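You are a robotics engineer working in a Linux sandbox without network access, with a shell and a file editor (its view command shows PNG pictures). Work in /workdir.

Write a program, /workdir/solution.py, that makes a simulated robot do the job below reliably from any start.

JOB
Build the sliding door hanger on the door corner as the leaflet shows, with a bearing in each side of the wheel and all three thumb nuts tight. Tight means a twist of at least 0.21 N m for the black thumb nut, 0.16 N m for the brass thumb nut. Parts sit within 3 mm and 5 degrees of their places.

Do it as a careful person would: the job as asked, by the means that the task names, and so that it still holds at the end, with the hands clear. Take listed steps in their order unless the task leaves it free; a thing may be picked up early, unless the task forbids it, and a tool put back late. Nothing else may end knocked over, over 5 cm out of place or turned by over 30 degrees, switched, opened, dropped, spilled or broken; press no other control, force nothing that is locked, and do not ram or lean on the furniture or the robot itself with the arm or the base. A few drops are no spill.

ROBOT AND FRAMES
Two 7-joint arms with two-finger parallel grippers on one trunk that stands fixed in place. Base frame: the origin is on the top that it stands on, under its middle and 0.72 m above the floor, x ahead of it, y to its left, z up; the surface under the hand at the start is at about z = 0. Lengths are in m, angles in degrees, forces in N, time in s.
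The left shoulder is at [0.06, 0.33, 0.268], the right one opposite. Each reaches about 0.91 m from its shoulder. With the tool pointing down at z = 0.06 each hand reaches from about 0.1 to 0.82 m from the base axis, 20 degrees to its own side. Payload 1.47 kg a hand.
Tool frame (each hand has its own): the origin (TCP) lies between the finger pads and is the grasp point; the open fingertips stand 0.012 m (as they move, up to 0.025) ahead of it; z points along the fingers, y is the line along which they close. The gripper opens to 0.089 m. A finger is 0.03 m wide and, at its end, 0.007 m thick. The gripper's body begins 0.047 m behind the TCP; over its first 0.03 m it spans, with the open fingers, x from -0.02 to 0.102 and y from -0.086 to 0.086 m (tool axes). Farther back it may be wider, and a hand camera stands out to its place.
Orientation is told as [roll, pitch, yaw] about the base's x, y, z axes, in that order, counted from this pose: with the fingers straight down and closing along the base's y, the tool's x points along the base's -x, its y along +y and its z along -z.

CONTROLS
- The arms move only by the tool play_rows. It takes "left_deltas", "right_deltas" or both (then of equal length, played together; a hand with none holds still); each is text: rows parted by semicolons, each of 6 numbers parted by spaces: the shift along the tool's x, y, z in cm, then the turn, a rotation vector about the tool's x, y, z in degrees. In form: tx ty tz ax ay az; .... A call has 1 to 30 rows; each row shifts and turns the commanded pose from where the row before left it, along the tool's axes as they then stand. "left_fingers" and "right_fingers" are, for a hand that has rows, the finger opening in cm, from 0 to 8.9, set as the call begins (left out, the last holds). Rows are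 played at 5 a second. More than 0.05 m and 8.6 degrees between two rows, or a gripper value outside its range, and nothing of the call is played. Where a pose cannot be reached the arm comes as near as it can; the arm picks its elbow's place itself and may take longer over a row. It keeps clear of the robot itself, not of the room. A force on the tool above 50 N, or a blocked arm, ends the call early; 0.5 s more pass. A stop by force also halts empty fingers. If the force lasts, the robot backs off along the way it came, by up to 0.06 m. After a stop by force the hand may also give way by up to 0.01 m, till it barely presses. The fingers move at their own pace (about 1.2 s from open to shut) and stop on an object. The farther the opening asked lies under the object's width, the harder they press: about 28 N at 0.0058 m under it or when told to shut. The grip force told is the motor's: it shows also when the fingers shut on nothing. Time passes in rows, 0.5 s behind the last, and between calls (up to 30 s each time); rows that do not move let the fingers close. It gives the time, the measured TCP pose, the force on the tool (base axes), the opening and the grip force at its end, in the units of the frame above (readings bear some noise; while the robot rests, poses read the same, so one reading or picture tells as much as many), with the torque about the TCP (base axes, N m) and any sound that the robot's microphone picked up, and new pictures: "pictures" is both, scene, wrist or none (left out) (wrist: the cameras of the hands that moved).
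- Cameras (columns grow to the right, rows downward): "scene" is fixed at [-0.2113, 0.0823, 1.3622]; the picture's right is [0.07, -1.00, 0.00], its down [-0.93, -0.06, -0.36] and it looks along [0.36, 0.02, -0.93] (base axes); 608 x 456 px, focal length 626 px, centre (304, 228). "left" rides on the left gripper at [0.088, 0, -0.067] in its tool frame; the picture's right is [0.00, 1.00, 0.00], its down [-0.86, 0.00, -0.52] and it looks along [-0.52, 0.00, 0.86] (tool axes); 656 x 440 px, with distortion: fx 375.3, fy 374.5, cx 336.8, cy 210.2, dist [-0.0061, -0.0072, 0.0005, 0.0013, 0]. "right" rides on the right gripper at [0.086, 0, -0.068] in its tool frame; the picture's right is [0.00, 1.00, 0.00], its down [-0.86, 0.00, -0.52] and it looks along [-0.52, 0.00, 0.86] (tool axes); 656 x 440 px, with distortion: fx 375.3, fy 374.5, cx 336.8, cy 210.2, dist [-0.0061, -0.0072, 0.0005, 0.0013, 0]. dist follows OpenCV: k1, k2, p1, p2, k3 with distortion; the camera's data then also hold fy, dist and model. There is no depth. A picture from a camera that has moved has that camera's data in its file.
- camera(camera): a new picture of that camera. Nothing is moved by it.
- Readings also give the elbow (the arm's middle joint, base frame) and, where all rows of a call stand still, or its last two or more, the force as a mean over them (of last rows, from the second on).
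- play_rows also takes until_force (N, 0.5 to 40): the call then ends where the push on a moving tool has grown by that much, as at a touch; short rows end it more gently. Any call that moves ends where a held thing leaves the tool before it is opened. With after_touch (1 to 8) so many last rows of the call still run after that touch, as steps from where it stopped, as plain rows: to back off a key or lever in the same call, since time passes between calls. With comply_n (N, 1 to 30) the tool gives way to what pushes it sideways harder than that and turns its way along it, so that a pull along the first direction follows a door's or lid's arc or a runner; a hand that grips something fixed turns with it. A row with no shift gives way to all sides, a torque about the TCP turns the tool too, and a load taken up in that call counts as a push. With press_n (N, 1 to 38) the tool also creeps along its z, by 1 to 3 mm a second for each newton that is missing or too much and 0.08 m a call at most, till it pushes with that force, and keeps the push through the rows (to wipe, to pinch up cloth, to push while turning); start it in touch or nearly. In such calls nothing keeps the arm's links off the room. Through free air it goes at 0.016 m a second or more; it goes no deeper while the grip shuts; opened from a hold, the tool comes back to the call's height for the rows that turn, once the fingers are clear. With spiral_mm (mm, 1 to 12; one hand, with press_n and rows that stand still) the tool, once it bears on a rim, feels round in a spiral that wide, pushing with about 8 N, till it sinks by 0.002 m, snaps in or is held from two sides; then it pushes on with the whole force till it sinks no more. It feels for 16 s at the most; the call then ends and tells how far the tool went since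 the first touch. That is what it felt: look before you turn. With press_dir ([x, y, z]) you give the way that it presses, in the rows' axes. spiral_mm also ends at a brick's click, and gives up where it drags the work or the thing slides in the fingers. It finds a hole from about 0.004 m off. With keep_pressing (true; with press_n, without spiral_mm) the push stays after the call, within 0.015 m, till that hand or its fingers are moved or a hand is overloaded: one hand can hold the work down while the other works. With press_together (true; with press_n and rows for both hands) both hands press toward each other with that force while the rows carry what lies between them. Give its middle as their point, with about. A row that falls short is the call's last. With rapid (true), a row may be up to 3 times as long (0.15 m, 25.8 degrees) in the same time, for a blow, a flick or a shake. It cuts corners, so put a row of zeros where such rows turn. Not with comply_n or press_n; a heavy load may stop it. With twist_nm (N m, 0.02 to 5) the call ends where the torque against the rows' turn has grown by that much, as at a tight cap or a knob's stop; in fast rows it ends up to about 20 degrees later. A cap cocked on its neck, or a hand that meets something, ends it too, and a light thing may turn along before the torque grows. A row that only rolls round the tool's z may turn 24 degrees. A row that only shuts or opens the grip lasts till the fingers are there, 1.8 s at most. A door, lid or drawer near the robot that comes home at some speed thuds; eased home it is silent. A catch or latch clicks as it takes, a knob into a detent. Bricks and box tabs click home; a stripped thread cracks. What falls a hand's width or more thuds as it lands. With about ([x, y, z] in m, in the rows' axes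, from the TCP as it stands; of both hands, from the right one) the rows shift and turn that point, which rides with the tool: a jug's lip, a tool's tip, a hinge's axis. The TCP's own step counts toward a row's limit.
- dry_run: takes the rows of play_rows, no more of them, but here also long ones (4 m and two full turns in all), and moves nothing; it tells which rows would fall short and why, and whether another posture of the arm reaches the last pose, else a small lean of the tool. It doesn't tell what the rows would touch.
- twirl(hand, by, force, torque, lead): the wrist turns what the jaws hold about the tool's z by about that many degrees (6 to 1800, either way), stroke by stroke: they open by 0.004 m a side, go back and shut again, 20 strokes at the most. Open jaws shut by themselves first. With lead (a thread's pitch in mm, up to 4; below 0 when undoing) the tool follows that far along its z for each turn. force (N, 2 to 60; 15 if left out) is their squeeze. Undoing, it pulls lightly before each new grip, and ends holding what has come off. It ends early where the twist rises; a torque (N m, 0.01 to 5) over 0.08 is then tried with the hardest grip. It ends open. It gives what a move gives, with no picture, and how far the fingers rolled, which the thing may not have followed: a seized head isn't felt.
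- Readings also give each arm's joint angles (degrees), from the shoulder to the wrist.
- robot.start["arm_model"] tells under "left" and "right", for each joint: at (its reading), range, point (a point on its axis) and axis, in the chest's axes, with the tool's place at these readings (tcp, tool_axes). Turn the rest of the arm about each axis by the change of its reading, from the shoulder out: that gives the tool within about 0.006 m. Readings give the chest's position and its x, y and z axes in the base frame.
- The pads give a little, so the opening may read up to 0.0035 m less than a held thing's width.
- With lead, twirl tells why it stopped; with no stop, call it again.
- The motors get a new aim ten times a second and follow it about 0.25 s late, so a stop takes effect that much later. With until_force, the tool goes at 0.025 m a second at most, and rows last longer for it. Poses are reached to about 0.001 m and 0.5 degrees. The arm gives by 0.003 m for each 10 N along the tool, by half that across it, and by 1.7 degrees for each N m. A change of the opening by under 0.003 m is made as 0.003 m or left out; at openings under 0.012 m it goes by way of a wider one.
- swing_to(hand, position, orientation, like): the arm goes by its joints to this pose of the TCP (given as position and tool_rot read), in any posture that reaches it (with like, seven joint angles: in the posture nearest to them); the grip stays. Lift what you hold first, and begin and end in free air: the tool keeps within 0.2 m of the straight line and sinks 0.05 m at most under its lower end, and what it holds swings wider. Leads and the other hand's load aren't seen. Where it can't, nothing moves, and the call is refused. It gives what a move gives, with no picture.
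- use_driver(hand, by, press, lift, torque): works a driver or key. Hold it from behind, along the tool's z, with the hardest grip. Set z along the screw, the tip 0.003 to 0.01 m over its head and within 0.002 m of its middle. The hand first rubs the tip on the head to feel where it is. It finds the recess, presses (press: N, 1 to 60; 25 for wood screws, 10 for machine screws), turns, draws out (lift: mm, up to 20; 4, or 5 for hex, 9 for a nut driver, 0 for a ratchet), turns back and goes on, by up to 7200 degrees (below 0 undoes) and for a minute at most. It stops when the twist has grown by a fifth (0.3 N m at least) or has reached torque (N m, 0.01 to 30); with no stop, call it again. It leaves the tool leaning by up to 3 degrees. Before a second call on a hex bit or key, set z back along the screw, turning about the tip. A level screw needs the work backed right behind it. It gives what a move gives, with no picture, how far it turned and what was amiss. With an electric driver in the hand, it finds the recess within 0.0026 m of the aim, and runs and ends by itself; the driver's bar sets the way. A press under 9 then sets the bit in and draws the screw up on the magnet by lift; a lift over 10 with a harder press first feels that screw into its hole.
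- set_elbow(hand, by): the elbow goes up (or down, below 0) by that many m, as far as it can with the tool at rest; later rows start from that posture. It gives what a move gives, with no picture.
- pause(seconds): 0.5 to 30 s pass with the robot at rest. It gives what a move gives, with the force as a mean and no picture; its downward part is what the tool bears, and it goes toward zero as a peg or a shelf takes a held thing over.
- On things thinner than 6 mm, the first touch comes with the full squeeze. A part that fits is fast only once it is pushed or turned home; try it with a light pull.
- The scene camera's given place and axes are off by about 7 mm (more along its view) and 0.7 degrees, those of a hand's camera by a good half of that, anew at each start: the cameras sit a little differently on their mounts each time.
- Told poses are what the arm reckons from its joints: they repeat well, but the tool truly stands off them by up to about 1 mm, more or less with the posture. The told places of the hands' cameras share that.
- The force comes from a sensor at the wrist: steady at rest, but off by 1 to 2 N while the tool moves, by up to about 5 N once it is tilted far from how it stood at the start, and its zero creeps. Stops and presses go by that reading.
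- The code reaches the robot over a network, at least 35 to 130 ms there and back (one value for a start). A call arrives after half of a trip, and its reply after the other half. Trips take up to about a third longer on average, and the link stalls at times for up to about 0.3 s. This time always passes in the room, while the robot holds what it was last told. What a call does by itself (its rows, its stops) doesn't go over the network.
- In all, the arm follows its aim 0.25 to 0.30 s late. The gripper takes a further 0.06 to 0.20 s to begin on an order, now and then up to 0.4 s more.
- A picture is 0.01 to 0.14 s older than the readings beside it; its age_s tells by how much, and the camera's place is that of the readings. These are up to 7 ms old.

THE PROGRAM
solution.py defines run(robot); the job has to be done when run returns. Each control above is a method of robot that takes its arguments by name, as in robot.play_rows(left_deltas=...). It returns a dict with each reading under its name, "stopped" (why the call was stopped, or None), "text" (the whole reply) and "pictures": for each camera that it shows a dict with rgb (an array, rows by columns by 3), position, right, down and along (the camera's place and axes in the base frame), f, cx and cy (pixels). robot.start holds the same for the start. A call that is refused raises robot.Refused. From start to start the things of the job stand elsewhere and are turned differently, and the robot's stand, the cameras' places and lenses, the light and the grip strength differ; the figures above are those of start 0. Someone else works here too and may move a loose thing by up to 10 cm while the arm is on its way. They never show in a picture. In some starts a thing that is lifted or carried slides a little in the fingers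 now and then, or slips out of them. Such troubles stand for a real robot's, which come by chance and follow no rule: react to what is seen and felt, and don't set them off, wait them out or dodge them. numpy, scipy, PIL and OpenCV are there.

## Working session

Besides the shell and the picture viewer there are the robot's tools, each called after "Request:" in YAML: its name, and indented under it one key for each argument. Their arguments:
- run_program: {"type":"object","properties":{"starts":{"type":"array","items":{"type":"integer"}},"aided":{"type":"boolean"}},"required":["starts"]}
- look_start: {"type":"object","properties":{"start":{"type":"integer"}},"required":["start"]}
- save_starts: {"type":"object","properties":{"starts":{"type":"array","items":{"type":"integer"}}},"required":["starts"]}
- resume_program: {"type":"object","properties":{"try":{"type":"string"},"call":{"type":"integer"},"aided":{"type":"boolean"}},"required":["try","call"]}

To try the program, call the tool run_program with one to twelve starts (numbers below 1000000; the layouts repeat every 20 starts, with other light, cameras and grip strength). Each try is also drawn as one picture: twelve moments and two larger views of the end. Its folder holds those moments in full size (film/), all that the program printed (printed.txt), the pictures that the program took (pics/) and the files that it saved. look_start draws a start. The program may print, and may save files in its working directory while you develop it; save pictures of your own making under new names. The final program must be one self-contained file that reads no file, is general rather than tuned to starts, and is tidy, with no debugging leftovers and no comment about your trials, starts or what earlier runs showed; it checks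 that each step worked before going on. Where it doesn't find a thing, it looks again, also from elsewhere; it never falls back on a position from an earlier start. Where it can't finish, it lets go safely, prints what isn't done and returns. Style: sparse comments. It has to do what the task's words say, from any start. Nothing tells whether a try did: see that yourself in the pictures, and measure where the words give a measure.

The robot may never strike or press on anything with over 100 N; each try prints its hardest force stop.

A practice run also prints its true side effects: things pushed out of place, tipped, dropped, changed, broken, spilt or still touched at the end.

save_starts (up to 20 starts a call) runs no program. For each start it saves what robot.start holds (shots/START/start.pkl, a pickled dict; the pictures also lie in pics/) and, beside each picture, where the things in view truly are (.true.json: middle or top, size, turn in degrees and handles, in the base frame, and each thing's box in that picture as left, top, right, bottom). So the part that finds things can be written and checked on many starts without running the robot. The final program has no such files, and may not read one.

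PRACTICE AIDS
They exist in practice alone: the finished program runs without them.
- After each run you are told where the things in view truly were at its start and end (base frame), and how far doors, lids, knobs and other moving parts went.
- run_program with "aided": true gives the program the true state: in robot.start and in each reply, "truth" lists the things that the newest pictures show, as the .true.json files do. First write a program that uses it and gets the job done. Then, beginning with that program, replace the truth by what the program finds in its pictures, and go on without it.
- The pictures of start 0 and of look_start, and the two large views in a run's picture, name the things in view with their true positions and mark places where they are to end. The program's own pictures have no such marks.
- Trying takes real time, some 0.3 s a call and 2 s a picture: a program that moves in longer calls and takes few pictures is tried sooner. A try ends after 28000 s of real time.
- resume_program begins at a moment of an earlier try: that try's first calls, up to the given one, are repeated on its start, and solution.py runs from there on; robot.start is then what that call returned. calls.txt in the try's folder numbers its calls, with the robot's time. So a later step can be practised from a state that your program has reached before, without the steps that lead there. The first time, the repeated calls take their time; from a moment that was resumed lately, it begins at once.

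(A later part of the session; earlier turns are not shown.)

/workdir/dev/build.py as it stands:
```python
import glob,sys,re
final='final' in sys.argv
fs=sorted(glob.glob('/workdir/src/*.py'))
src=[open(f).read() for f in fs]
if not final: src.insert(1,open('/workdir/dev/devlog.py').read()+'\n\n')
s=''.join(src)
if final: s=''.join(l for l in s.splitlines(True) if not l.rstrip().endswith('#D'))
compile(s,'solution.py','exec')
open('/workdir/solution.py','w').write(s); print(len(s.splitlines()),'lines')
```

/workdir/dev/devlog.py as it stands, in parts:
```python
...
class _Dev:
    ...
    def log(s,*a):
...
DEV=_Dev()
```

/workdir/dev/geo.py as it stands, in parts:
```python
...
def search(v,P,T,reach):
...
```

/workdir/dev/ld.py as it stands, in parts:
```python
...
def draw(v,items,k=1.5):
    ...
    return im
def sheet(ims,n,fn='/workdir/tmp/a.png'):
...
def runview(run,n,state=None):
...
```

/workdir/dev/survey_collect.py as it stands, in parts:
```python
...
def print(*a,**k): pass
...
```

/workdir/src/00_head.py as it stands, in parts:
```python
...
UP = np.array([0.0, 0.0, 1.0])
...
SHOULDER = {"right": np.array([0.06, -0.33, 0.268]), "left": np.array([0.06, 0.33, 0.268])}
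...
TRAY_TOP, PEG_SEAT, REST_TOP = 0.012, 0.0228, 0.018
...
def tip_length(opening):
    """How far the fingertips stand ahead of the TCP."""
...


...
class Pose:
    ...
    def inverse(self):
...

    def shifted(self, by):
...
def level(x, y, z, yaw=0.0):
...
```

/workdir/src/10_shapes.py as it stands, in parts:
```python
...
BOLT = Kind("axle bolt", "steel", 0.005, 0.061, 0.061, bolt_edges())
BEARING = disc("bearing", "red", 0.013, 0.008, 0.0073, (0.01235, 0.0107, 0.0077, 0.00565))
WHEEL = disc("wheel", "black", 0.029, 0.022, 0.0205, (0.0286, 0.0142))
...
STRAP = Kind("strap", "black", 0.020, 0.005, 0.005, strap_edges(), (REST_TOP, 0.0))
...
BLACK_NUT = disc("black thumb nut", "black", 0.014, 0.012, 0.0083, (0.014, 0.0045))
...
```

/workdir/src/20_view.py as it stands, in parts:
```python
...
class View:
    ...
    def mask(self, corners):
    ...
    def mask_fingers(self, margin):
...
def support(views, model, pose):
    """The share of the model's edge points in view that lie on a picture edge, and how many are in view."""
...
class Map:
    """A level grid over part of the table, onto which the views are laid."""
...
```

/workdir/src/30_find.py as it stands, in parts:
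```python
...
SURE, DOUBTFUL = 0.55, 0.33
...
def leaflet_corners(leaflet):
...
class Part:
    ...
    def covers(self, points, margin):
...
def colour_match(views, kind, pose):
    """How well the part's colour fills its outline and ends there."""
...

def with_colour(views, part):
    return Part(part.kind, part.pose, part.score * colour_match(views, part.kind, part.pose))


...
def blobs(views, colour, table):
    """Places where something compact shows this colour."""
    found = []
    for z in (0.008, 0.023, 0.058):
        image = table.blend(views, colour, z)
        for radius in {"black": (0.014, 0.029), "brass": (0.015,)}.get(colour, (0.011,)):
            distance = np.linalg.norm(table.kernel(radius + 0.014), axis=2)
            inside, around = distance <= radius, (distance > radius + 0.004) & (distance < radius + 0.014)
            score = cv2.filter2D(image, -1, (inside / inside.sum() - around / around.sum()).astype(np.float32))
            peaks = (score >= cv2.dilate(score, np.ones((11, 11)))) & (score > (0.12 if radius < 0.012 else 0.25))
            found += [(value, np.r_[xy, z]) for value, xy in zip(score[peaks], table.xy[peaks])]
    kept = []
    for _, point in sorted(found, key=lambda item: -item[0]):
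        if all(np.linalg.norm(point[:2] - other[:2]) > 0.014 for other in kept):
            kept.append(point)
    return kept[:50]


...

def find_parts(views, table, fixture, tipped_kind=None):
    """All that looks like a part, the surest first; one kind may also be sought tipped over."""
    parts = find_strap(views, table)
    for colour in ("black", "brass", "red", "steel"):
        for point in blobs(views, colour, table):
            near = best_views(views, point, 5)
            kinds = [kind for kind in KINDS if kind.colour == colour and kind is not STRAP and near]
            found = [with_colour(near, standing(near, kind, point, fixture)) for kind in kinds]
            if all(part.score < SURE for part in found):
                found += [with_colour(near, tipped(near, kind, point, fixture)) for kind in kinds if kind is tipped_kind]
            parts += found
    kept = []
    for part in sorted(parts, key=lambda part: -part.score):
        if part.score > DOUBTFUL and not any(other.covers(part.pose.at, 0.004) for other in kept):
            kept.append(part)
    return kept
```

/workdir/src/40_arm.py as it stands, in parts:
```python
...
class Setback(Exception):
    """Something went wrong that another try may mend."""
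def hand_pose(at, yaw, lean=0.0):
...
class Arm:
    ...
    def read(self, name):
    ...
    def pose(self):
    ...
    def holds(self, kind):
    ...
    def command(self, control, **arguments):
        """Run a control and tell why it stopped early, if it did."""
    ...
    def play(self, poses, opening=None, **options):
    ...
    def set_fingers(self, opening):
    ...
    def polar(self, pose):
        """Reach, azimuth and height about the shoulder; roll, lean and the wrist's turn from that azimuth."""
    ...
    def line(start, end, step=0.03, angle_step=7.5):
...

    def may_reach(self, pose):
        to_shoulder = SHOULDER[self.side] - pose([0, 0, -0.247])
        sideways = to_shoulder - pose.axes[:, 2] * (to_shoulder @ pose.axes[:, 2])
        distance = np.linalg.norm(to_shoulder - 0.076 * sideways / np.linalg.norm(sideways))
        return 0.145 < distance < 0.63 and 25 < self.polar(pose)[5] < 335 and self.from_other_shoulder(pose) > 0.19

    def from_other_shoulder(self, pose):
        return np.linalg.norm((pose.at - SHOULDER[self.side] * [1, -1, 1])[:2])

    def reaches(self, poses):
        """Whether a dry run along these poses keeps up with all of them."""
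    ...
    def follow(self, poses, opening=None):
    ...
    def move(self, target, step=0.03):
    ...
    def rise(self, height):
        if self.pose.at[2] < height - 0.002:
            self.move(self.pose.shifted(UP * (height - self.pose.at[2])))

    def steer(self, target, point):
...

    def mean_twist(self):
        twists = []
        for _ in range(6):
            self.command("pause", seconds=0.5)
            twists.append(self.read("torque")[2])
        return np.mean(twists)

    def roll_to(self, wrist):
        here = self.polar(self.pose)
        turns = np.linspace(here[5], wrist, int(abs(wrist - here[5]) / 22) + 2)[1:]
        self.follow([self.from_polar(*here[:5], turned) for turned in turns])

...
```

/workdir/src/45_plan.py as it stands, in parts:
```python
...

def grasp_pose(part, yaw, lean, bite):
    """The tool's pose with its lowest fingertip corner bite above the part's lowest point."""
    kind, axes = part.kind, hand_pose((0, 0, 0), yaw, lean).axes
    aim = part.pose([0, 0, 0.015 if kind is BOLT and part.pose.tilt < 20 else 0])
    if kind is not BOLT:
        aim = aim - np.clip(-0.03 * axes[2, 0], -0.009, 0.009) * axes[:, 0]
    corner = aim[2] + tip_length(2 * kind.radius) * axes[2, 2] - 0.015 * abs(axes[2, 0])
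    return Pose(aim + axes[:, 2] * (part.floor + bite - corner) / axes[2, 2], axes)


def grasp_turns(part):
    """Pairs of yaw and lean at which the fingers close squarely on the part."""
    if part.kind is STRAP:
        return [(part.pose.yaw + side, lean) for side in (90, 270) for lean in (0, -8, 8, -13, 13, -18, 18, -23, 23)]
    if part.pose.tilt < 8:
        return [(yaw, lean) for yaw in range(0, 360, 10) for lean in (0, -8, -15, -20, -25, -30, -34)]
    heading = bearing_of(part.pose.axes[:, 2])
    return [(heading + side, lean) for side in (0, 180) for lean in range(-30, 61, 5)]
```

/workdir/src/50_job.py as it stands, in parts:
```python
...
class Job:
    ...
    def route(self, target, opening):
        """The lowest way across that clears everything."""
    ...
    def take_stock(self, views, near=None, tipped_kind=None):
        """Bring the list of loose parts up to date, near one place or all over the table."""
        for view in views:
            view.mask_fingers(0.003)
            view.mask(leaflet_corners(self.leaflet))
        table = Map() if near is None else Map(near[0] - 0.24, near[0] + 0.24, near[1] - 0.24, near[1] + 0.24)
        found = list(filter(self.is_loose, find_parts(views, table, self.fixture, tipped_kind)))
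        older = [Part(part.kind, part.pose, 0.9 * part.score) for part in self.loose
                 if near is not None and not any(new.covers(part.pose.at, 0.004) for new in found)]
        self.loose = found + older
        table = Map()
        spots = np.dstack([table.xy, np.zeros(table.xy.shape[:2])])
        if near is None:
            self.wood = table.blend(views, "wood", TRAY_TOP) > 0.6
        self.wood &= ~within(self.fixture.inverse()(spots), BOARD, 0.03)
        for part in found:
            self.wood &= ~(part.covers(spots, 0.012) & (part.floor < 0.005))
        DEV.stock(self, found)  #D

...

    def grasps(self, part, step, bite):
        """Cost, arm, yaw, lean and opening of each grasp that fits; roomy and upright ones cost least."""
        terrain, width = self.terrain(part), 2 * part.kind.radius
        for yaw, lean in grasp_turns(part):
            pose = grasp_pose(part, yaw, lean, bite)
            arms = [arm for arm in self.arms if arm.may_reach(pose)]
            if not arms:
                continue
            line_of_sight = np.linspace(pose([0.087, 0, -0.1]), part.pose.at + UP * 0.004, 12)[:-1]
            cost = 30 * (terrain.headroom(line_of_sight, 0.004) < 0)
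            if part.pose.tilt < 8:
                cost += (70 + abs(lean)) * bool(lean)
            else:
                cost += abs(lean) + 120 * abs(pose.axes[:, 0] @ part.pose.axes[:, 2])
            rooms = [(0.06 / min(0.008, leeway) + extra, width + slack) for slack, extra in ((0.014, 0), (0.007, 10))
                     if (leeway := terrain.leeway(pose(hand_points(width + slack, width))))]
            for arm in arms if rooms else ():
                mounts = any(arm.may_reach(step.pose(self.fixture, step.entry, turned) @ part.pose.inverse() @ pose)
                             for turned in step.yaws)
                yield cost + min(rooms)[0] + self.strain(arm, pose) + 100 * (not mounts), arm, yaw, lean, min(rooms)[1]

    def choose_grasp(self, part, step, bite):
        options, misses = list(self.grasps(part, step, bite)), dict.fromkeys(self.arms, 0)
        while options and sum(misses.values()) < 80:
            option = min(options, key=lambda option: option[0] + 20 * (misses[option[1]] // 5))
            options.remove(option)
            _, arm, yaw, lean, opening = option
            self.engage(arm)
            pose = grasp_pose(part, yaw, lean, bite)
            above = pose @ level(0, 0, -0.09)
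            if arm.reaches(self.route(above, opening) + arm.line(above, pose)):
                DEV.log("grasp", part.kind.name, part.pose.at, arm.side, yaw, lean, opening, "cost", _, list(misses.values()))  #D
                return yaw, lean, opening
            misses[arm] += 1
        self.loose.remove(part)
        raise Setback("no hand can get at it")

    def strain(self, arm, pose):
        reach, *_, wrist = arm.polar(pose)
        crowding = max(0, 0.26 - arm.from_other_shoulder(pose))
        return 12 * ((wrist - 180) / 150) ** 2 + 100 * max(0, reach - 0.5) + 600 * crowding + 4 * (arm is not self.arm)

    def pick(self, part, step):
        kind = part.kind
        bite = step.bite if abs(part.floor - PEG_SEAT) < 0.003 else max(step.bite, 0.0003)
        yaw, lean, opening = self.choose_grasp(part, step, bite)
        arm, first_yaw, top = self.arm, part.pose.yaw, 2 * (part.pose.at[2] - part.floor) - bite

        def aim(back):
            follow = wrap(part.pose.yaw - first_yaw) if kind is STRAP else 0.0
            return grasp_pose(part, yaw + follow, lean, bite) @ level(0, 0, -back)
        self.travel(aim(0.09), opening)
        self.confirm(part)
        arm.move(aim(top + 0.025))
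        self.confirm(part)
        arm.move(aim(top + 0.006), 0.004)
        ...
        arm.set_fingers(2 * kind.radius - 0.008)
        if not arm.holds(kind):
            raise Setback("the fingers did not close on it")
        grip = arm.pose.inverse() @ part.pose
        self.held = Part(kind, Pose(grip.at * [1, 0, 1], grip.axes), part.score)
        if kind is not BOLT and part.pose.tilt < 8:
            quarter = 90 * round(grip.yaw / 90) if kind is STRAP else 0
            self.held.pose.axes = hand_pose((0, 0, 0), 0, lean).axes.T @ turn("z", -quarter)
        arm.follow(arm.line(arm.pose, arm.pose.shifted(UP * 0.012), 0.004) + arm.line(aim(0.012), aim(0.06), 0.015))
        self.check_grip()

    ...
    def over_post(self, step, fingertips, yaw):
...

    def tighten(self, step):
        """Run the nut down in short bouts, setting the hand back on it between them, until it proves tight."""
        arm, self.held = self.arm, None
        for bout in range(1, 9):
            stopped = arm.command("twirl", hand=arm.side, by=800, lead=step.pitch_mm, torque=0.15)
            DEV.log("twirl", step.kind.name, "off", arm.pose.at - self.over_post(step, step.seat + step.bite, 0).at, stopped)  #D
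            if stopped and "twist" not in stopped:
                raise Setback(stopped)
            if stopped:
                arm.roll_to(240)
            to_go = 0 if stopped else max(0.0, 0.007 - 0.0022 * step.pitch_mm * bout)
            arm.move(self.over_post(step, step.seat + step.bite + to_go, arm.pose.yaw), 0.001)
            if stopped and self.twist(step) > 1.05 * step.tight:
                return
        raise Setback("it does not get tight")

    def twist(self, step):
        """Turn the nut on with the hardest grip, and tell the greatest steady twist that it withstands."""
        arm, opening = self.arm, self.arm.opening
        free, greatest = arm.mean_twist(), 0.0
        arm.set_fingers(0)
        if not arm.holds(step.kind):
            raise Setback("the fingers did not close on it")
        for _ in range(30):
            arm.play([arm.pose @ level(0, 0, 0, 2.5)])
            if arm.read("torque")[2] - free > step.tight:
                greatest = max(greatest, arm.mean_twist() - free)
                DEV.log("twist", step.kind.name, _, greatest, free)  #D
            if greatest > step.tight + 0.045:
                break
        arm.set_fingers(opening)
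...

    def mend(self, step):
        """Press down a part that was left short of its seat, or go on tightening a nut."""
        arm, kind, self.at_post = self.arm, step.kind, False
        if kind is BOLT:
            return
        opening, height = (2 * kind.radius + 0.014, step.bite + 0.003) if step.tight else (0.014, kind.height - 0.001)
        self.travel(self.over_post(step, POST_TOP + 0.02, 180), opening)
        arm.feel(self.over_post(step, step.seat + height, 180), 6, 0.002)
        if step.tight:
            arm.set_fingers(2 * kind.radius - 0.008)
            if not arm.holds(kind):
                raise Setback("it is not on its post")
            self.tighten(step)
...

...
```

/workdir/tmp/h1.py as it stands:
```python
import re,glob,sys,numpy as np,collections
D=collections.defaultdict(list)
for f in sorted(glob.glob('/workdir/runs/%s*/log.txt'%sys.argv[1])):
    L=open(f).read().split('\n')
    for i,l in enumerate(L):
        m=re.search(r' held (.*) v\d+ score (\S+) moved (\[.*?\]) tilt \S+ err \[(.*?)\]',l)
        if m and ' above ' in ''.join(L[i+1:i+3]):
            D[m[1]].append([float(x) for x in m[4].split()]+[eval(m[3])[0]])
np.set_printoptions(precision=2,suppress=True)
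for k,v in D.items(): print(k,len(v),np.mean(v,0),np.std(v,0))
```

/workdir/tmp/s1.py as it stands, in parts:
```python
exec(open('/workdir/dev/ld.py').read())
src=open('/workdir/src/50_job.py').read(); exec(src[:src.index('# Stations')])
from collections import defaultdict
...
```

```bash
cd /workdir && sed -n '/^15[4-9] /p;/^16[0-9] /p' runs/018_start120/log.txt | grep -v 'cmd.*{.[a-z]*_deltas.: [0-9]*} ' | cut -c1-330 | sed 's/ j \[[^]]*\]//'; cat > tmp/h4.py <<'E'
import re,glob,sys,numpy as np
for f in sorted(glob.glob('/workdir/runs/%s*/log.txt'%sys.argv[1])):
    for l in open(f):
        m=re.search(r' held (.*) v\d+ score (\S+) moved (\[.*?\]) tilt \S+ err \[(.*?)\] tilt (\d+)',l)
        if m and (np.abs([float(x) for x in m[4].split()]).max()>2.2 or int(m[5])>2 or abs(eval(m[3])[0])>1.0 or float(m[2])<0.42): print(f.split('/')[-2],l.strip()[:130])
E
python tmp/h4.py 018; python tmp/h1.py 018
```

```text
155 286  cmd r play_rows {'right_deltas': 6, 'until_force': 4} [0.1018 0.0270 0.0295] [-0.2, -0.3, -139.9] F [-0.2, -0.5, 0.2] o 0.0395 0.1000  
156 288  cmd r play_rows {'right_deltas': 2, 'right_fingers': 1.7999999999999998} [0.1017 0.0274 0.0297] [-0.2, -0.3, -140.4] F [-0.4, -0.6, 0.5] o 0.0260 27.3  
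158 291 held bearing v158 score 0.80 moved [-0.2, 0.1, -0.1] tilt 0.2 err [-0.9 -1.2 -0.7] tilt 1
159 294 SETBACK bearing stopped in row 12 (right hand): the held thing left the tool; the commanded pose is now the measured one
161 299  cmd r play_rows {'right_deltas': 11, 'right_fingers': 8.9} [0.4006 0.0246 0.2501] [-0.1, 0.0, 126.1] F [-0.2, -0.6, -0.1] o 0.0889 0.1000  
166 303 stock [('bearing', [0.455, 0.072, 0.022], 0, 0.82), ('strap', [0.238, 0.219, 0.02], 1, 0.74), ('spacer', [0.444, -0.229, 0.005], 0, 0.74), ('black thumb nut', [0.543, 0.122, 0.006], 0, 0.59), ('axle bolt', [0.587, 0.183, 0.031], 0, 0.52), ('axle bolt', [0.588, 0.085, 0.031], 0, 0.5), ('axle bolt', [0.587, 0.222, 0.031], 
168 314  cmd r swing_to {'position': 1, 'orientation': 1, 'like': 1} [0.3883 -0.5595 0.2496] [0.0, 0.2, 145.2] F [-0.4, -0.4, 0.1] o 0.0889 0.1000  
169 314 dry left [0.4548 0.0720 0.0470] [0.0000 0.0000 123.2] every row is in reach
169 314 grasp bearing [0.4548 0.0720 0.0219] left 90 0 0.0400 cost 13.2 [0, 0]
018_start120 137 252 held wheel v137 score 0.61 moved [-0.6, 0.1, -0.0] tilt 0.4 err [-1.2 -2.7 -0.2] tilt 0
018_start122 79 140 held axle bolt v79 score 0.38 moved [-0.4, -0.0, 0.0] tilt 0.3 err [-0.9 -0.3 -0.2] tilt 0 dyaw 1.4
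018_start122 81 143 held axle bolt v81 score 0.41 moved [0.0, -0.1, 0.0] tilt 0.1 err [-0.6 -0.2  0.2] tilt 0 dyaw -0.4
018_start122 745 1256 held black thumb nut v745 score 0.59 moved [0.5, -0.0, -0.0] tilt 46.3 err [ 1.3 -1.2 -0.8] tilt 43
018_start122 748 1265 held black thumb nut v748 score 0.56 moved [-0.1, 0.1, -0.0] tilt 0.3 err [-0.3 -0.3  0.1] tilt 3
018_start124 218 379 held black washer v218 score 0.76 moved [-0.3, 0.1, -0.0] tilt 0.3 err [-2.8  0.8  0.1] tilt 1
018_start124 258 444 held black thumb nut v258 score 0.65 moved [-0.7, 0.0, -0.0] tilt 0.0 err [-2.4  0.1 -0.7] tilt 0
018_start128 80 139 held axle bolt v80 score 0.40 moved [0.1, -0.0, -0.0] tilt 0.1 err [-1.  -0.1 -0.6] tilt 0 dyaw 0.3
018_start128 271 500 held black washer v271 score 0.81 moved [-0.3, -0.1, -0.0] tilt 0.2 err [-2.4 -0.7 -0.2] tilt 1
018_start129 79 134 held axle bolt v79 score 0.40 moved [0.3, 0.0, -0.0] tilt 0.6 err [0.5 0.2 0.8] tilt 0 dyaw 0.6
```

```bash
cd /workdir && python - <<'E'
p='src/50_job.py'; s=open(p).read()
def rep(a,b,n=1):
    global s
    assert s.count(a)>=1,a
    s=s.replace(a,b)
a=s.index('    def tighten('); b=s.index('    def mend(')
s=s[:a]+'''    def tighten(self, step):
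        """Run the nut down in short bouts, setting the hand back on it between them, until it proves tight."""
        arm, self.held, reserve = self.arm, None, 0.10
        for bout in range(1, 10):
            stopped = arm.command("twirl", hand=arm.side, by=800, lead=step.pitch_mm, torque=0.08)
            DEV.log("twirl", step.kind.name, "off", arm.pose.at - self.over_post(step, step.seat + step.bite, 0).at, stopped)  #D
            if stopped and "twist" not in stopped:
                raise Setback(stopped)
            if stopped:
                arm.roll_to(230)
            to_go = 0 if stopped else max(0.0, 0.007 - 0.0022 * step.pitch_mm * bout)
            arm.move(self.over_post(step, step.seat + step.bite + to_go, arm.pose.yaw), 0.001)
            if stopped and self.withstands(step.kind, step.tight + reserve):
                return
            reserve = max(0.025, reserve - 0.025 * bool(stopped))
        raise Setback("it does not get tight")

    def withstands(self, kind, torque):
        """Turn the nut on with the hardest grip; tells whether the twist rose to this torque.

        The jaws shut within the same call, so that the twist is counted from nought.
        """
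        arm, opening = self.arm, self.arm.opening
        stopped = arm.play([arm.pose @ level(0, 0, 0, 2.5 * max(0, row - 4)) for row in range(30)], 0, twist_nm=torque)
        on_nut = arm.holds(kind)
        DEV.log("twist", kind.name, torque, on_nut, arm.polar(arm.pose)[5], stopped)  #D
        arm.set_fingers(opening)
        return bool(on_nut and stopped and "torque" in stopped)

'''+s[b:]
rep('''    def grasps(self, part, step, bite):''','''    def grasps(self, part, step):''')
rep("            pose = grasp_pose(part, yaw, lean, bite)\n            arms","            pose = grasp_pose(part, yaw, lean, step.bite)\n            arms")
rep('''    def choose_grasp(self, part, step, bite):
        options, misses = list(self.grasps(part, step, bite))''','''    def choose_grasp(self, part, step):
        options, misses = list(self.grasps(part, step))''')
rep('''            pose = grasp_pose(part, yaw, lean, bite)
            above''','''            pose = grasp_pose(part, yaw, lean, step.bite)
            above''')
rep("arm.reaches(self.route(above, opening) + arm.line(above, pose)):","arm.reaches(self.route(above, opening) + arm.line(above, pose) + [pose.shifted(UP * 0.008)]):")
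rep('''        crowding = max(0, 0.26 - arm.from_other_shoulder(pose))
''','''        crowding = max(0, 0.26 - arm.from_other_shoulder(pose)) + 2 * max(0, 0.17 - arm.wrist_distance(pose))
''')
rep('''        bite = step.bite if abs(part.floor - PEG_SEAT) < 0.003 else max(step.bite, 0.0003)
        yaw, lean, opening = self.choose_grasp(part, step, bite)
        arm, first_yaw, top = self.arm, part.pose.yaw, 2 * (part.pose.at[2] - part.floor) - bite
''','''        yaw, lean, opening = self.choose_grasp(part, step)
        bite = fitting_bite(part, lean, step.bite)
        arm, first_yaw, top = self.arm, part.pose.yaw, 2 * (part.pose.at[2] - part.floor) - bite
''')
rep('''        arm.follow(arm.line(arm.pose, arm.pose.shifted(UP * 0.012), 0.004) + arm.line(aim(0.012), aim(0.06), 0.015))
''','''        lifted = arm.pose.shifted(UP * 0.008)
        arm.follow(arm.line(arm.pose, lifted, 0.003) + arm.line(lifted, lifted @ level(0, 0, -0.05), 0.015))
''')
open(p,'w').write(s)

p='src/40_arm.py'; s=open(p).read()
a=s.index('    def may_reach('); b=s.index('    def from_other_shoulder')
s=s[:a]+'''    def may_reach(self, pose):
        return (0.15 < self.wrist_distance(pose) < 0.63 and 25 < self.polar(pose)[5] < 335
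                and self.from_other_shoulder(pose) > 0.19)

    def wrist_distance(self, pose):
        to_shoulder = SHOULDER[self.side] - pose([0, 0, -0.247])
        sideways = to_shoulder - pose.axes[:, 2] * (to_shoulder @ pose.axes[:, 2])
        return np.linalg.norm(to_shoulder - 0.076 * sideways / np.linalg.norm(sideways))

'''+s[b:]
rep('''        if self.pose.at[2] < height - 0.002:
            self.move(self.pose.shifted(UP * (height - self.pose.at[2])))
''','''        """Draw back along the fingers up to this height."""
        if self.pose.at[2] < height - 0.002:
            self.move(self.pose @ level(0, 0, (height - self.pose.at[2]) / min(-0.7, self.pose.axes[2, 2])))
''')
a=s.index('    def mean_twist('); b=s.index('    def roll_to(')
s=s[:a]+s[b:]
open(p,'w').write(s)

p='src/45_plan.py'; s=open(p).read()
a=s.index('def grasp_pose('); b=s.index('def grasp_turns(')
s=s[:a]+'''def fitting_bite(part, lean, bite):
    """Only the pegs leave room under a part, and leaning fingers need all of a low part's height."""
    if abs(part.floor - PEG_SEAT) < 0.003:
        return bite
    low = part.pose.at[2] - part.floor < 0.01 and part.kind is not STRAP
    return 0.0003 if (lean and low) or part.pose.tilt > 20 else max(bite, 0.0003)


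def grasp_pose(part, yaw, lean, bite):
    """The tool's pose with its lowest fingertip corner just above the floor; leaning, it holds near that corner."""
    kind, axes = part.kind, hand_pose((0, 0, 0), yaw, lean).axes
    aim = part.pose([0, 0, 0.015 if kind is BOLT and part.pose.tilt < 20 else 0])
    corner_height, slope = part.floor + fitting_bite(part, lean, bite), max(abs(axes[2, 0]), 1e-6)
    inset = (aim[2] - corner_height) * (0.45 / slope + 0.55 * slope)
    aim = aim + np.sign(axes[2, 0]) * max(0.0, 0.015 - inset) * axes[:, 0]
    corner = aim[2] + tip_length(2 * kind.radius) * axes[2, 2] - 0.015 * slope
    return Pose(aim + axes[:, 2] * (corner_height - corner) / axes[2, 2], axes)


'''+s[b:]
open(p,'w').write(s)
E
cat > tmp/g1.py <<'E'
exec(open('/workdir/dev/ld.py').read())
for f in ('40_arm','45_plan'): exec(open('/workdir/src/%s.py'%f).read())
for kind,bite,z in((BEARING,.002,.004),(BLACK_NUT,.004,.006),(WHEEL,.004,.011),(STRAP,.001,.0205),(BOLT,.03,.0305)):
    for lean in(0,-8,-30,20):
        p=Part(kind,level(0,0,z),1); g=grasp_pose(p,0,lean,bite); l=g.inverse()(p.pose.at)
        print(kind.name,lean,'centre in tool',l*1e3,'from tip',round((tip_length(2*kind.radius)-l[2])*1e3,1),'corners z',np.array([g([x,0,tip_length(2*kind.radius)])[2] for x in(-.015,.015)])*1e3)
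E
python tmp/g1.py; grep -h ' stock ' runs/018*/log.txt | grep -o "('axle bolt[^)]*)" | head -40 | tr '\n' ' '
```

```text
bearing 0 centre in tool [ 0.   0.  23.1] from tip 2.0 corners z [2. 2.]
bearing -8 centre in tool [ 2.75  0.   23.08] from tip 2.0 corners z [4.48 0.3 ]
bearing -30 centre in tool [10.65  0.   23.34] from tip 1.8 corners z [15.3  0.3]
bearing 20 centre in tool [-9.44  0.   23.19] from tip 1.9 corners z [ 0.3  10.56]
black thumb nut 0 centre in tool [ 0.    0.   23.01] from tip 2.0 corners z [4. 4.]
black thumb nut -8 centre in tool [ 0.    0.   21.36] from tip 3.6 corners z [4.48 0.3 ]
black thumb nut -30 centre in tool [ 8.3  0.  22.3] from tip 2.7 corners z [15.3  0.3]
black thumb nut 20 centre in tool [-6.43  0.   22.07] from tip 2.9 corners z [ 0.3  10.56]
wheel 0 centre in tool [ 0.    0.   14.12] from tip 7.0 corners z [4. 4.]
wheel -8 centre in tool [-0.    0.   16.16] from tip 5.0 corners z [8.18 4.  ]
wheel -30 centre in tool [ 6.77  0.   17.79] from tip 3.3 corners z [19.  4.]
wheel 20 centre in tool [-4.47  0.   17.5 ] from tip 3.6 corners z [ 4.   14.26]
strap 0 centre in tool [ 0.    0.   22.57] from tip 1.5 corners z [19. 19.]
strap -8 centre in tool [10.04  0.   23.25] from tip 0.8 corners z [23.18 19.  ]
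strap -30 centre in tool [13.24  0.   23.35] from tip 0.7 corners z [34. 19.]
strap 20 centre in tool [-12.74   0.    23.29] from tip 0.8 corners z [19.   29.26]
axle bolt 0 centre in tool [ 0.    0.   24.58] from tip 0.5 corners z [30. 30.]
axle bolt -8 centre in tool [ 2.09  0.   26.39] from tip -1.3 corners z [34.18 30.  ]
axle bolt -30 centre in tool [ 7.5   0.   28.84] from tip -3.8 corners z [45. 30.]
axle bolt 20 centre in tool [-5.13  0.   28.14] from tip -3.1 corners z [30.   40.26]
('axle bolt', [0.165, -0.185, 0.032], 0, 0.69) ('axle bolt', [0.587, 0.183, 0.031], 0, 0.52) ('axle bolt', [0.588, 0.085, 0.031], 0, 0.5) ('axle bolt', [0.587, 0.222, 0.031], 0, 0.5) ('axle bolt', [0.588, 0.156, 0.031], 0, 0.49) ('axle bolt', [0.302, -0.16, 0.031], 0, 0.55) ('axle bolt', [0.278, -0.452, 0.031], 0, 0.6) ('axle bolt', [0.202, 0.687, 0.03], 0, 0.33) ('axle bolt', [0.438, -0.203, 0.031], 0, 0.71) ('axle bolt', [0.099, -0.221, 0.031], 0, 0.72) ('axle bolt', [0.658, 0.477, 0.03], 0, 0.35) ('axle bolt', [0.491, -0.027, 0.029], 0, 0.63) ('axle bolt', [0.654, -0.579, 0.03], 0, 0.39) ('axle bolt', [0.659, -0.594, 0.031], 0, 0.35) ('axle bolt', [-0.11, -0.261, 0.03], 0, 0.35) ('axle bolt', [-0.111, -0.26, 0.031], 0, 0.38) ('axle bolt', [-0.111, -0.26, 0.03], 0, 0.39) ('axle bolt', [-0.036, -0.319, 0.031], 0, 0.35) ('axle bolt', [0.264, -0.251, 0.031], 0, 0.63) ('axle bolt', [0.619, 0.483, 0.03], 0, 0.33) ('axle bolt', [0.583, -0.426, 0.03], 0, 0.37) ('axle bolt', [0.602, -0.507, 0.031], 0, 0.34) ('axle bolt', [0.368, -0.337, 0.03], 0, 0.66) 
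```

```bash
cd /workdir && cat > tmp/v4.py <<'E'
exec(open('/workdir/dev/ld.py').read())
run='018_start120'; S=pickle.load(open('/workdir/runs/%s/state00.pkl'%run,'rb')); L=Pose(*S['leaflet']); print(L.at,L.yaw)
vs=[runview(run,n) for n in (162,164,166)]
for v in vs: v.mask_fingers(0.003); v.mask(leaflet_corners(L))
P=find_parts(vs,Map(.16,.64,-.2,.27),Pose(*S['fixture']))
for p in P: print(p.kind.name,p.pose.at,p.score,support(vs,p.kind.edges,p.pose))
sheet([draw(v,[(p.kind.edges,p.pose) for p in P],1.0) for v in vs],2)
E
python tmp/v4.py
```

```text
[0.58 0.06 0.  ] 0.3270658660616306
bearing [0.45 0.07 0.02] 0.8210578201991257 (np.float64(0.8210578201991257), 301)
strap [0.24 0.22 0.02] 0.7384314621533955 (np.float64(0.8150596344084697), 233)
wheel [0.4  0.02 0.03] 0.7027043202841434 (np.float64(0.7301460511195224), 198)
spacer [ 0.44 -0.22  0.02] 0.6658176245993154 (np.float64(0.6658176245993154), 55)
black thumb nut [0.54 0.12 0.01] 0.5913871529904264 (np.float64(0.74943719183026), 62)
axle bolt [0.59 0.18 0.03] 0.525120305354947 (np.float64(0.525120305354947), 17)
axle bolt [0.59 0.22 0.03] 0.4997379848543228 (np.float64(0.4997379848543228), 16)
axle bolt [0.59 0.08 0.03] 0.46402051108025494 (np.float64(0.46402051108025494), 17)
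spacer [0.59 0.1  0.01] 0.395821326761012 (np.float64(0.395821326761012), 16)
spacer [ 0.59 -0.14  0.01] 0.3562691116068114 (np.float64(0.3562691116068114), 33)
```

```bash
cd /workdir && python - <<'E'
p='src/30_find.py'; s=open(p).read()
def rep(a,b,n=1):
    global s
    assert s.count(a)>=1,a
    s=s.replace(a,b)
rep('''def with_colour(views, part):
    return Part(part.kind, part.pose, part.score * colour_match(views, part.kind, part.pose))
''','''def weighed(views, part):
    """The part with its score lowered for a wrong colour and for being barely in view."""
    in_view = min(1.0, support(views, part.kind.edges, part.pose)[1] / 70)
    return Part(part.kind, part.pose, part.score * in_view * colour_match(views, part.kind, part.pose))


def surest(parts):
    """Of the parts that claim the same place, the surest."""
    kept = []
    for part in sorted(parts, key=lambda part: -part.score):
        if part.score > DOUBTFUL and not any(other.covers(part.pose.at, 0.004) for other in kept):
            kept.append(part)
    return kept
''')
s=s.replace('with_colour(','weighed(')
a=s.index('    kept = []\n    for part in sorted(parts',s.index('def find_parts'))
s=s[:a]+'    return surest(parts)\n\n\n'
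open(p,'w').write(s)
p='src/50_job.py'; s=open(p).read()
rep('''        older = [Part(part.kind, part.pose, 0.9 * part.score) for part in self.loose
                 if near is not None and not any(new.covers(part.pose.at, 0.004) for new in found)]
        self.loose = found + older
''','''        older = [Part(part.kind, part.pose, 0.9 * part.score) for part in self.loose if near is not None]
        self.loose = surest(found + older)
''')
open(p,'w').write(s)
E
python dev/build.py; cat tmp/t5.py dev/par.sh
```

```text
1526 lines
exec(open('/workdir/dev/ld.py').read())
for s in map(int,sys.argv[1:]):
    vs,f,L=prep(s); t0=time.time(); P=find_parts(vs,Map(),f)
    if s==102: P=find_parts(vs,Map(),f,(BLACK_NUT,),True); print([(p.kind.name,p.pose.at,p.pose.axes[:,2],round(p.pose.tilt),round(p.score,2)) for p in P]); print(time.time()-t0); continue
    T=[t for t in truths(s) if t['name'] in NAMES]; line=''
    for t in sorted(T,key=lambda t:t['name']):
        k=NAMES[t['name']]
        near=[p for p in P if np.linalg.norm(p.pose.at-t['centre'])<0.005 and p.kind is k]
        line+=' %s %s'%(k.name[:3]+k.name.split()[-1][0], '%d'%(near[0].score*100)+('(%.1f)'%wrap(near[0].pose.yaw-t['yaw']-90,60 if k is BOLT else 360) if k in(BOLT,STRAP) else '') if near else 'MISS')
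        if near: P.remove(near[0])
    print(s,line,'| F',[(p.kind.name,int(p.score*100),np.round(p.pose.at,2).tolist()) for p in P[:1]],len(P),round(time.time()-t0))
#!/bin/bash
# par.sh script args... : split args over two processes
s=$1; shift; a=("$@"); n=${#a[@]}; h=$(((n+1)/2))
OMP_NUM_THREADS=1 OPENBLAS_NUM_THREADS=1 python $s ${a[@]:0:$h} > /workdir/tmp/o1.txt 2>&1 &
OMP_NUM_THREADS=1 OPENBLAS_NUM_THREADS=1 python $s ${a[@]:$h} > /workdir/tmp/o2.txt 2>&1; wait; cat /workdir/tmp/o1.txt /workdir/tmp/o2.txt
```

```bash
cd /workdir && sed -i '/if s==102/d' tmp/t5.py && dev/par.sh tmp/t5.py $(seq 100 119) | cut -c1-220
```

```text
100  axlb 69(3.6) beab 72 beab 71 blan 70 blan 42 blaw 67 blaw 65 bran 75 braw 72 whew 74 strs 74(0.3) spas 78 | F [] 0 11
101  axlb 71(-4.6) beab 76 beab 77 blan 70 blan 68 blaw 68 blaw 63 bran 67 braw 69 whew 69 strs 59(-0.4) spas 76 | F [('axle bolt', 35, [-0.04, -0.35, 0.04])] 1 10
102  axlb 63(0.7) beab 79 beab 76 blan MISS blan 69 blaw 69 blaw 69 bran 74 braw 79 whew 69 strs 63(0.3) spas 73 | F [('spacer', 40, [0.16, 0.16, 0.02])] 1 11
103  axlb 63(-1.3) beab 48 beab 67 blan 82 blan 55 blaw 68 blaw 64 bran 82 braw 72 whew 58 strs 53(-0.3) spas 71 | F [('axle bolt', 33, [-0.04, 0.35, 0.04])] 1 10
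104  axlb 66(0.5) beab 67 beab 76 blan 73 blan 66 blaw 58 blaw 62 bran 76 braw 68 whew 72 strs 74(-0.1) spas 80 | F [('spacer', 40, [0.2, 0.16, 0.02])] 3 9
105  axlb 67(0.2) beab 65 beab 69 blan 75 blan 63 blaw 71 blaw 65 bran 74 braw 81 whew 63 strs 60(-0.1) spas 74 | F [('axle bolt', 45, [-0.05, -0.72, 0.04])] 3 9
106  axlb 61(2.0) beab 71 beab 72 blan 73 blan 76 blaw 69 blaw 63 bran 78 braw 68 whew 68 strs 71(-0.2) spas 71 | F [('axle bolt', 35, [0.58, 0.09, 0.03])] 2 10
107  axlb 59(0.6) beab 66 beab 66 blan 72 blan 74 blaw 64 blaw 64 bran 81 braw 68 whew 63 strs 73(0.4) spas 63 | F [] 0 10
108  axlb 68(0.2) beab 76 beab 74 blan 76 blan 73 blaw 66 blaw 68 bran 78 braw 70 whew 69 strs 67(0.3) spas 83 | F [] 0 10
109  axlb 72(7.7) beab 77 beab 75 blan 79 blan 74 blaw 70 blaw 67 bran 76 braw 73 whew 77 strs 77(-0.4) spas 76 | F [('spacer', 37, [0.23, 0.69, 0.0])] 2 11
110  axlb 53(3.5) beab 76 beab 72 blan 71 blan 66 blaw 67 blaw 63 bran 80 braw 80 whew 75 strs 70(0.5) spas 78 | F [('spacer', 36, [0.71, -0.52, 0.01])] 1 10
111  axlb 66(0.3) beab 79 beab 77 blan 72 blan 73 blaw 69 blaw 60 bran 74 braw 68 whew 75 strs 70(0.1) spas 69 | F [('spacer', 38, [0.69, -0.51, 0.02])] 1 10
112  axlb 69(1.2) beab 75 beab 75 blan 74 blan 68 blaw 63 blaw 66 bran 60 braw 73 whew 69 strs 55(-0.4) spas 78 | F [('spacer', 35, [0.73, -0.53, 0.02])] 1 11
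113  axlb 68(0.7) beab 77 beab 71 blan 71 blan 64 blaw 71 blaw 66 bran 65 braw 71 whew 73 strs 58(0.4) spas 82 | F [('spacer', 38, [0.64, -0.43, 0.01])] 3 10
114  axlb 65(0.1) beab 77 beab 72 blan 78 blan 78 blaw 65 blaw 62 bran 55 braw 68 whew 63 strs 49(1.0) spas 81 | F [('spacer', 35, [0.42, 0.75, 0.0])] 2 9
115  axlb 73(1.1) beab 75 beab 80 blan 78 blan 72 blaw 65 blaw 67 bran 85 braw 71 whew 70 strs 69(0.4) spas 83 | F [('spacer', 39, [0.18, 0.1, 0.02])] 3 9
116  axlb 67(0.5) beab 78 beab 79 blan 78 blan 79 blaw 68 blaw 61 bran 79 braw 71 whew 72 strs 73(0.5) spas 81 | F [('spacer', 38, [0.64, -0.56, 0.02])] 1 9
117  axlb 63(-1.3) beab 67 beab 74 blan 73 blan 74 blaw 67 blaw 62 bran 79 braw 74 whew 72 strs 76(0.2) spas 54 | F [('axle bolt', 40, [-0.05, -0.71, 0.04])] 3 9
118  axlb 66(-0.2) beab 77 beab 69 blan 60 blan 58 blaw 70 blaw 63 bran 64 braw 83 whew 51 strs 68(-0.1) spas 71 | F [('axle bolt', 41, [0.65, -0.59, 0.04])] 2 10
119  axlb 64(0.6) beab 75 beab 78 blan 68 blan 65 blaw 69 blaw 67 bran 54 braw 70 whew 62 strs 68(0.4) spas 81 | F [('axle bolt', 35, [0.6, -0.62, 0.04])] 2 10
```

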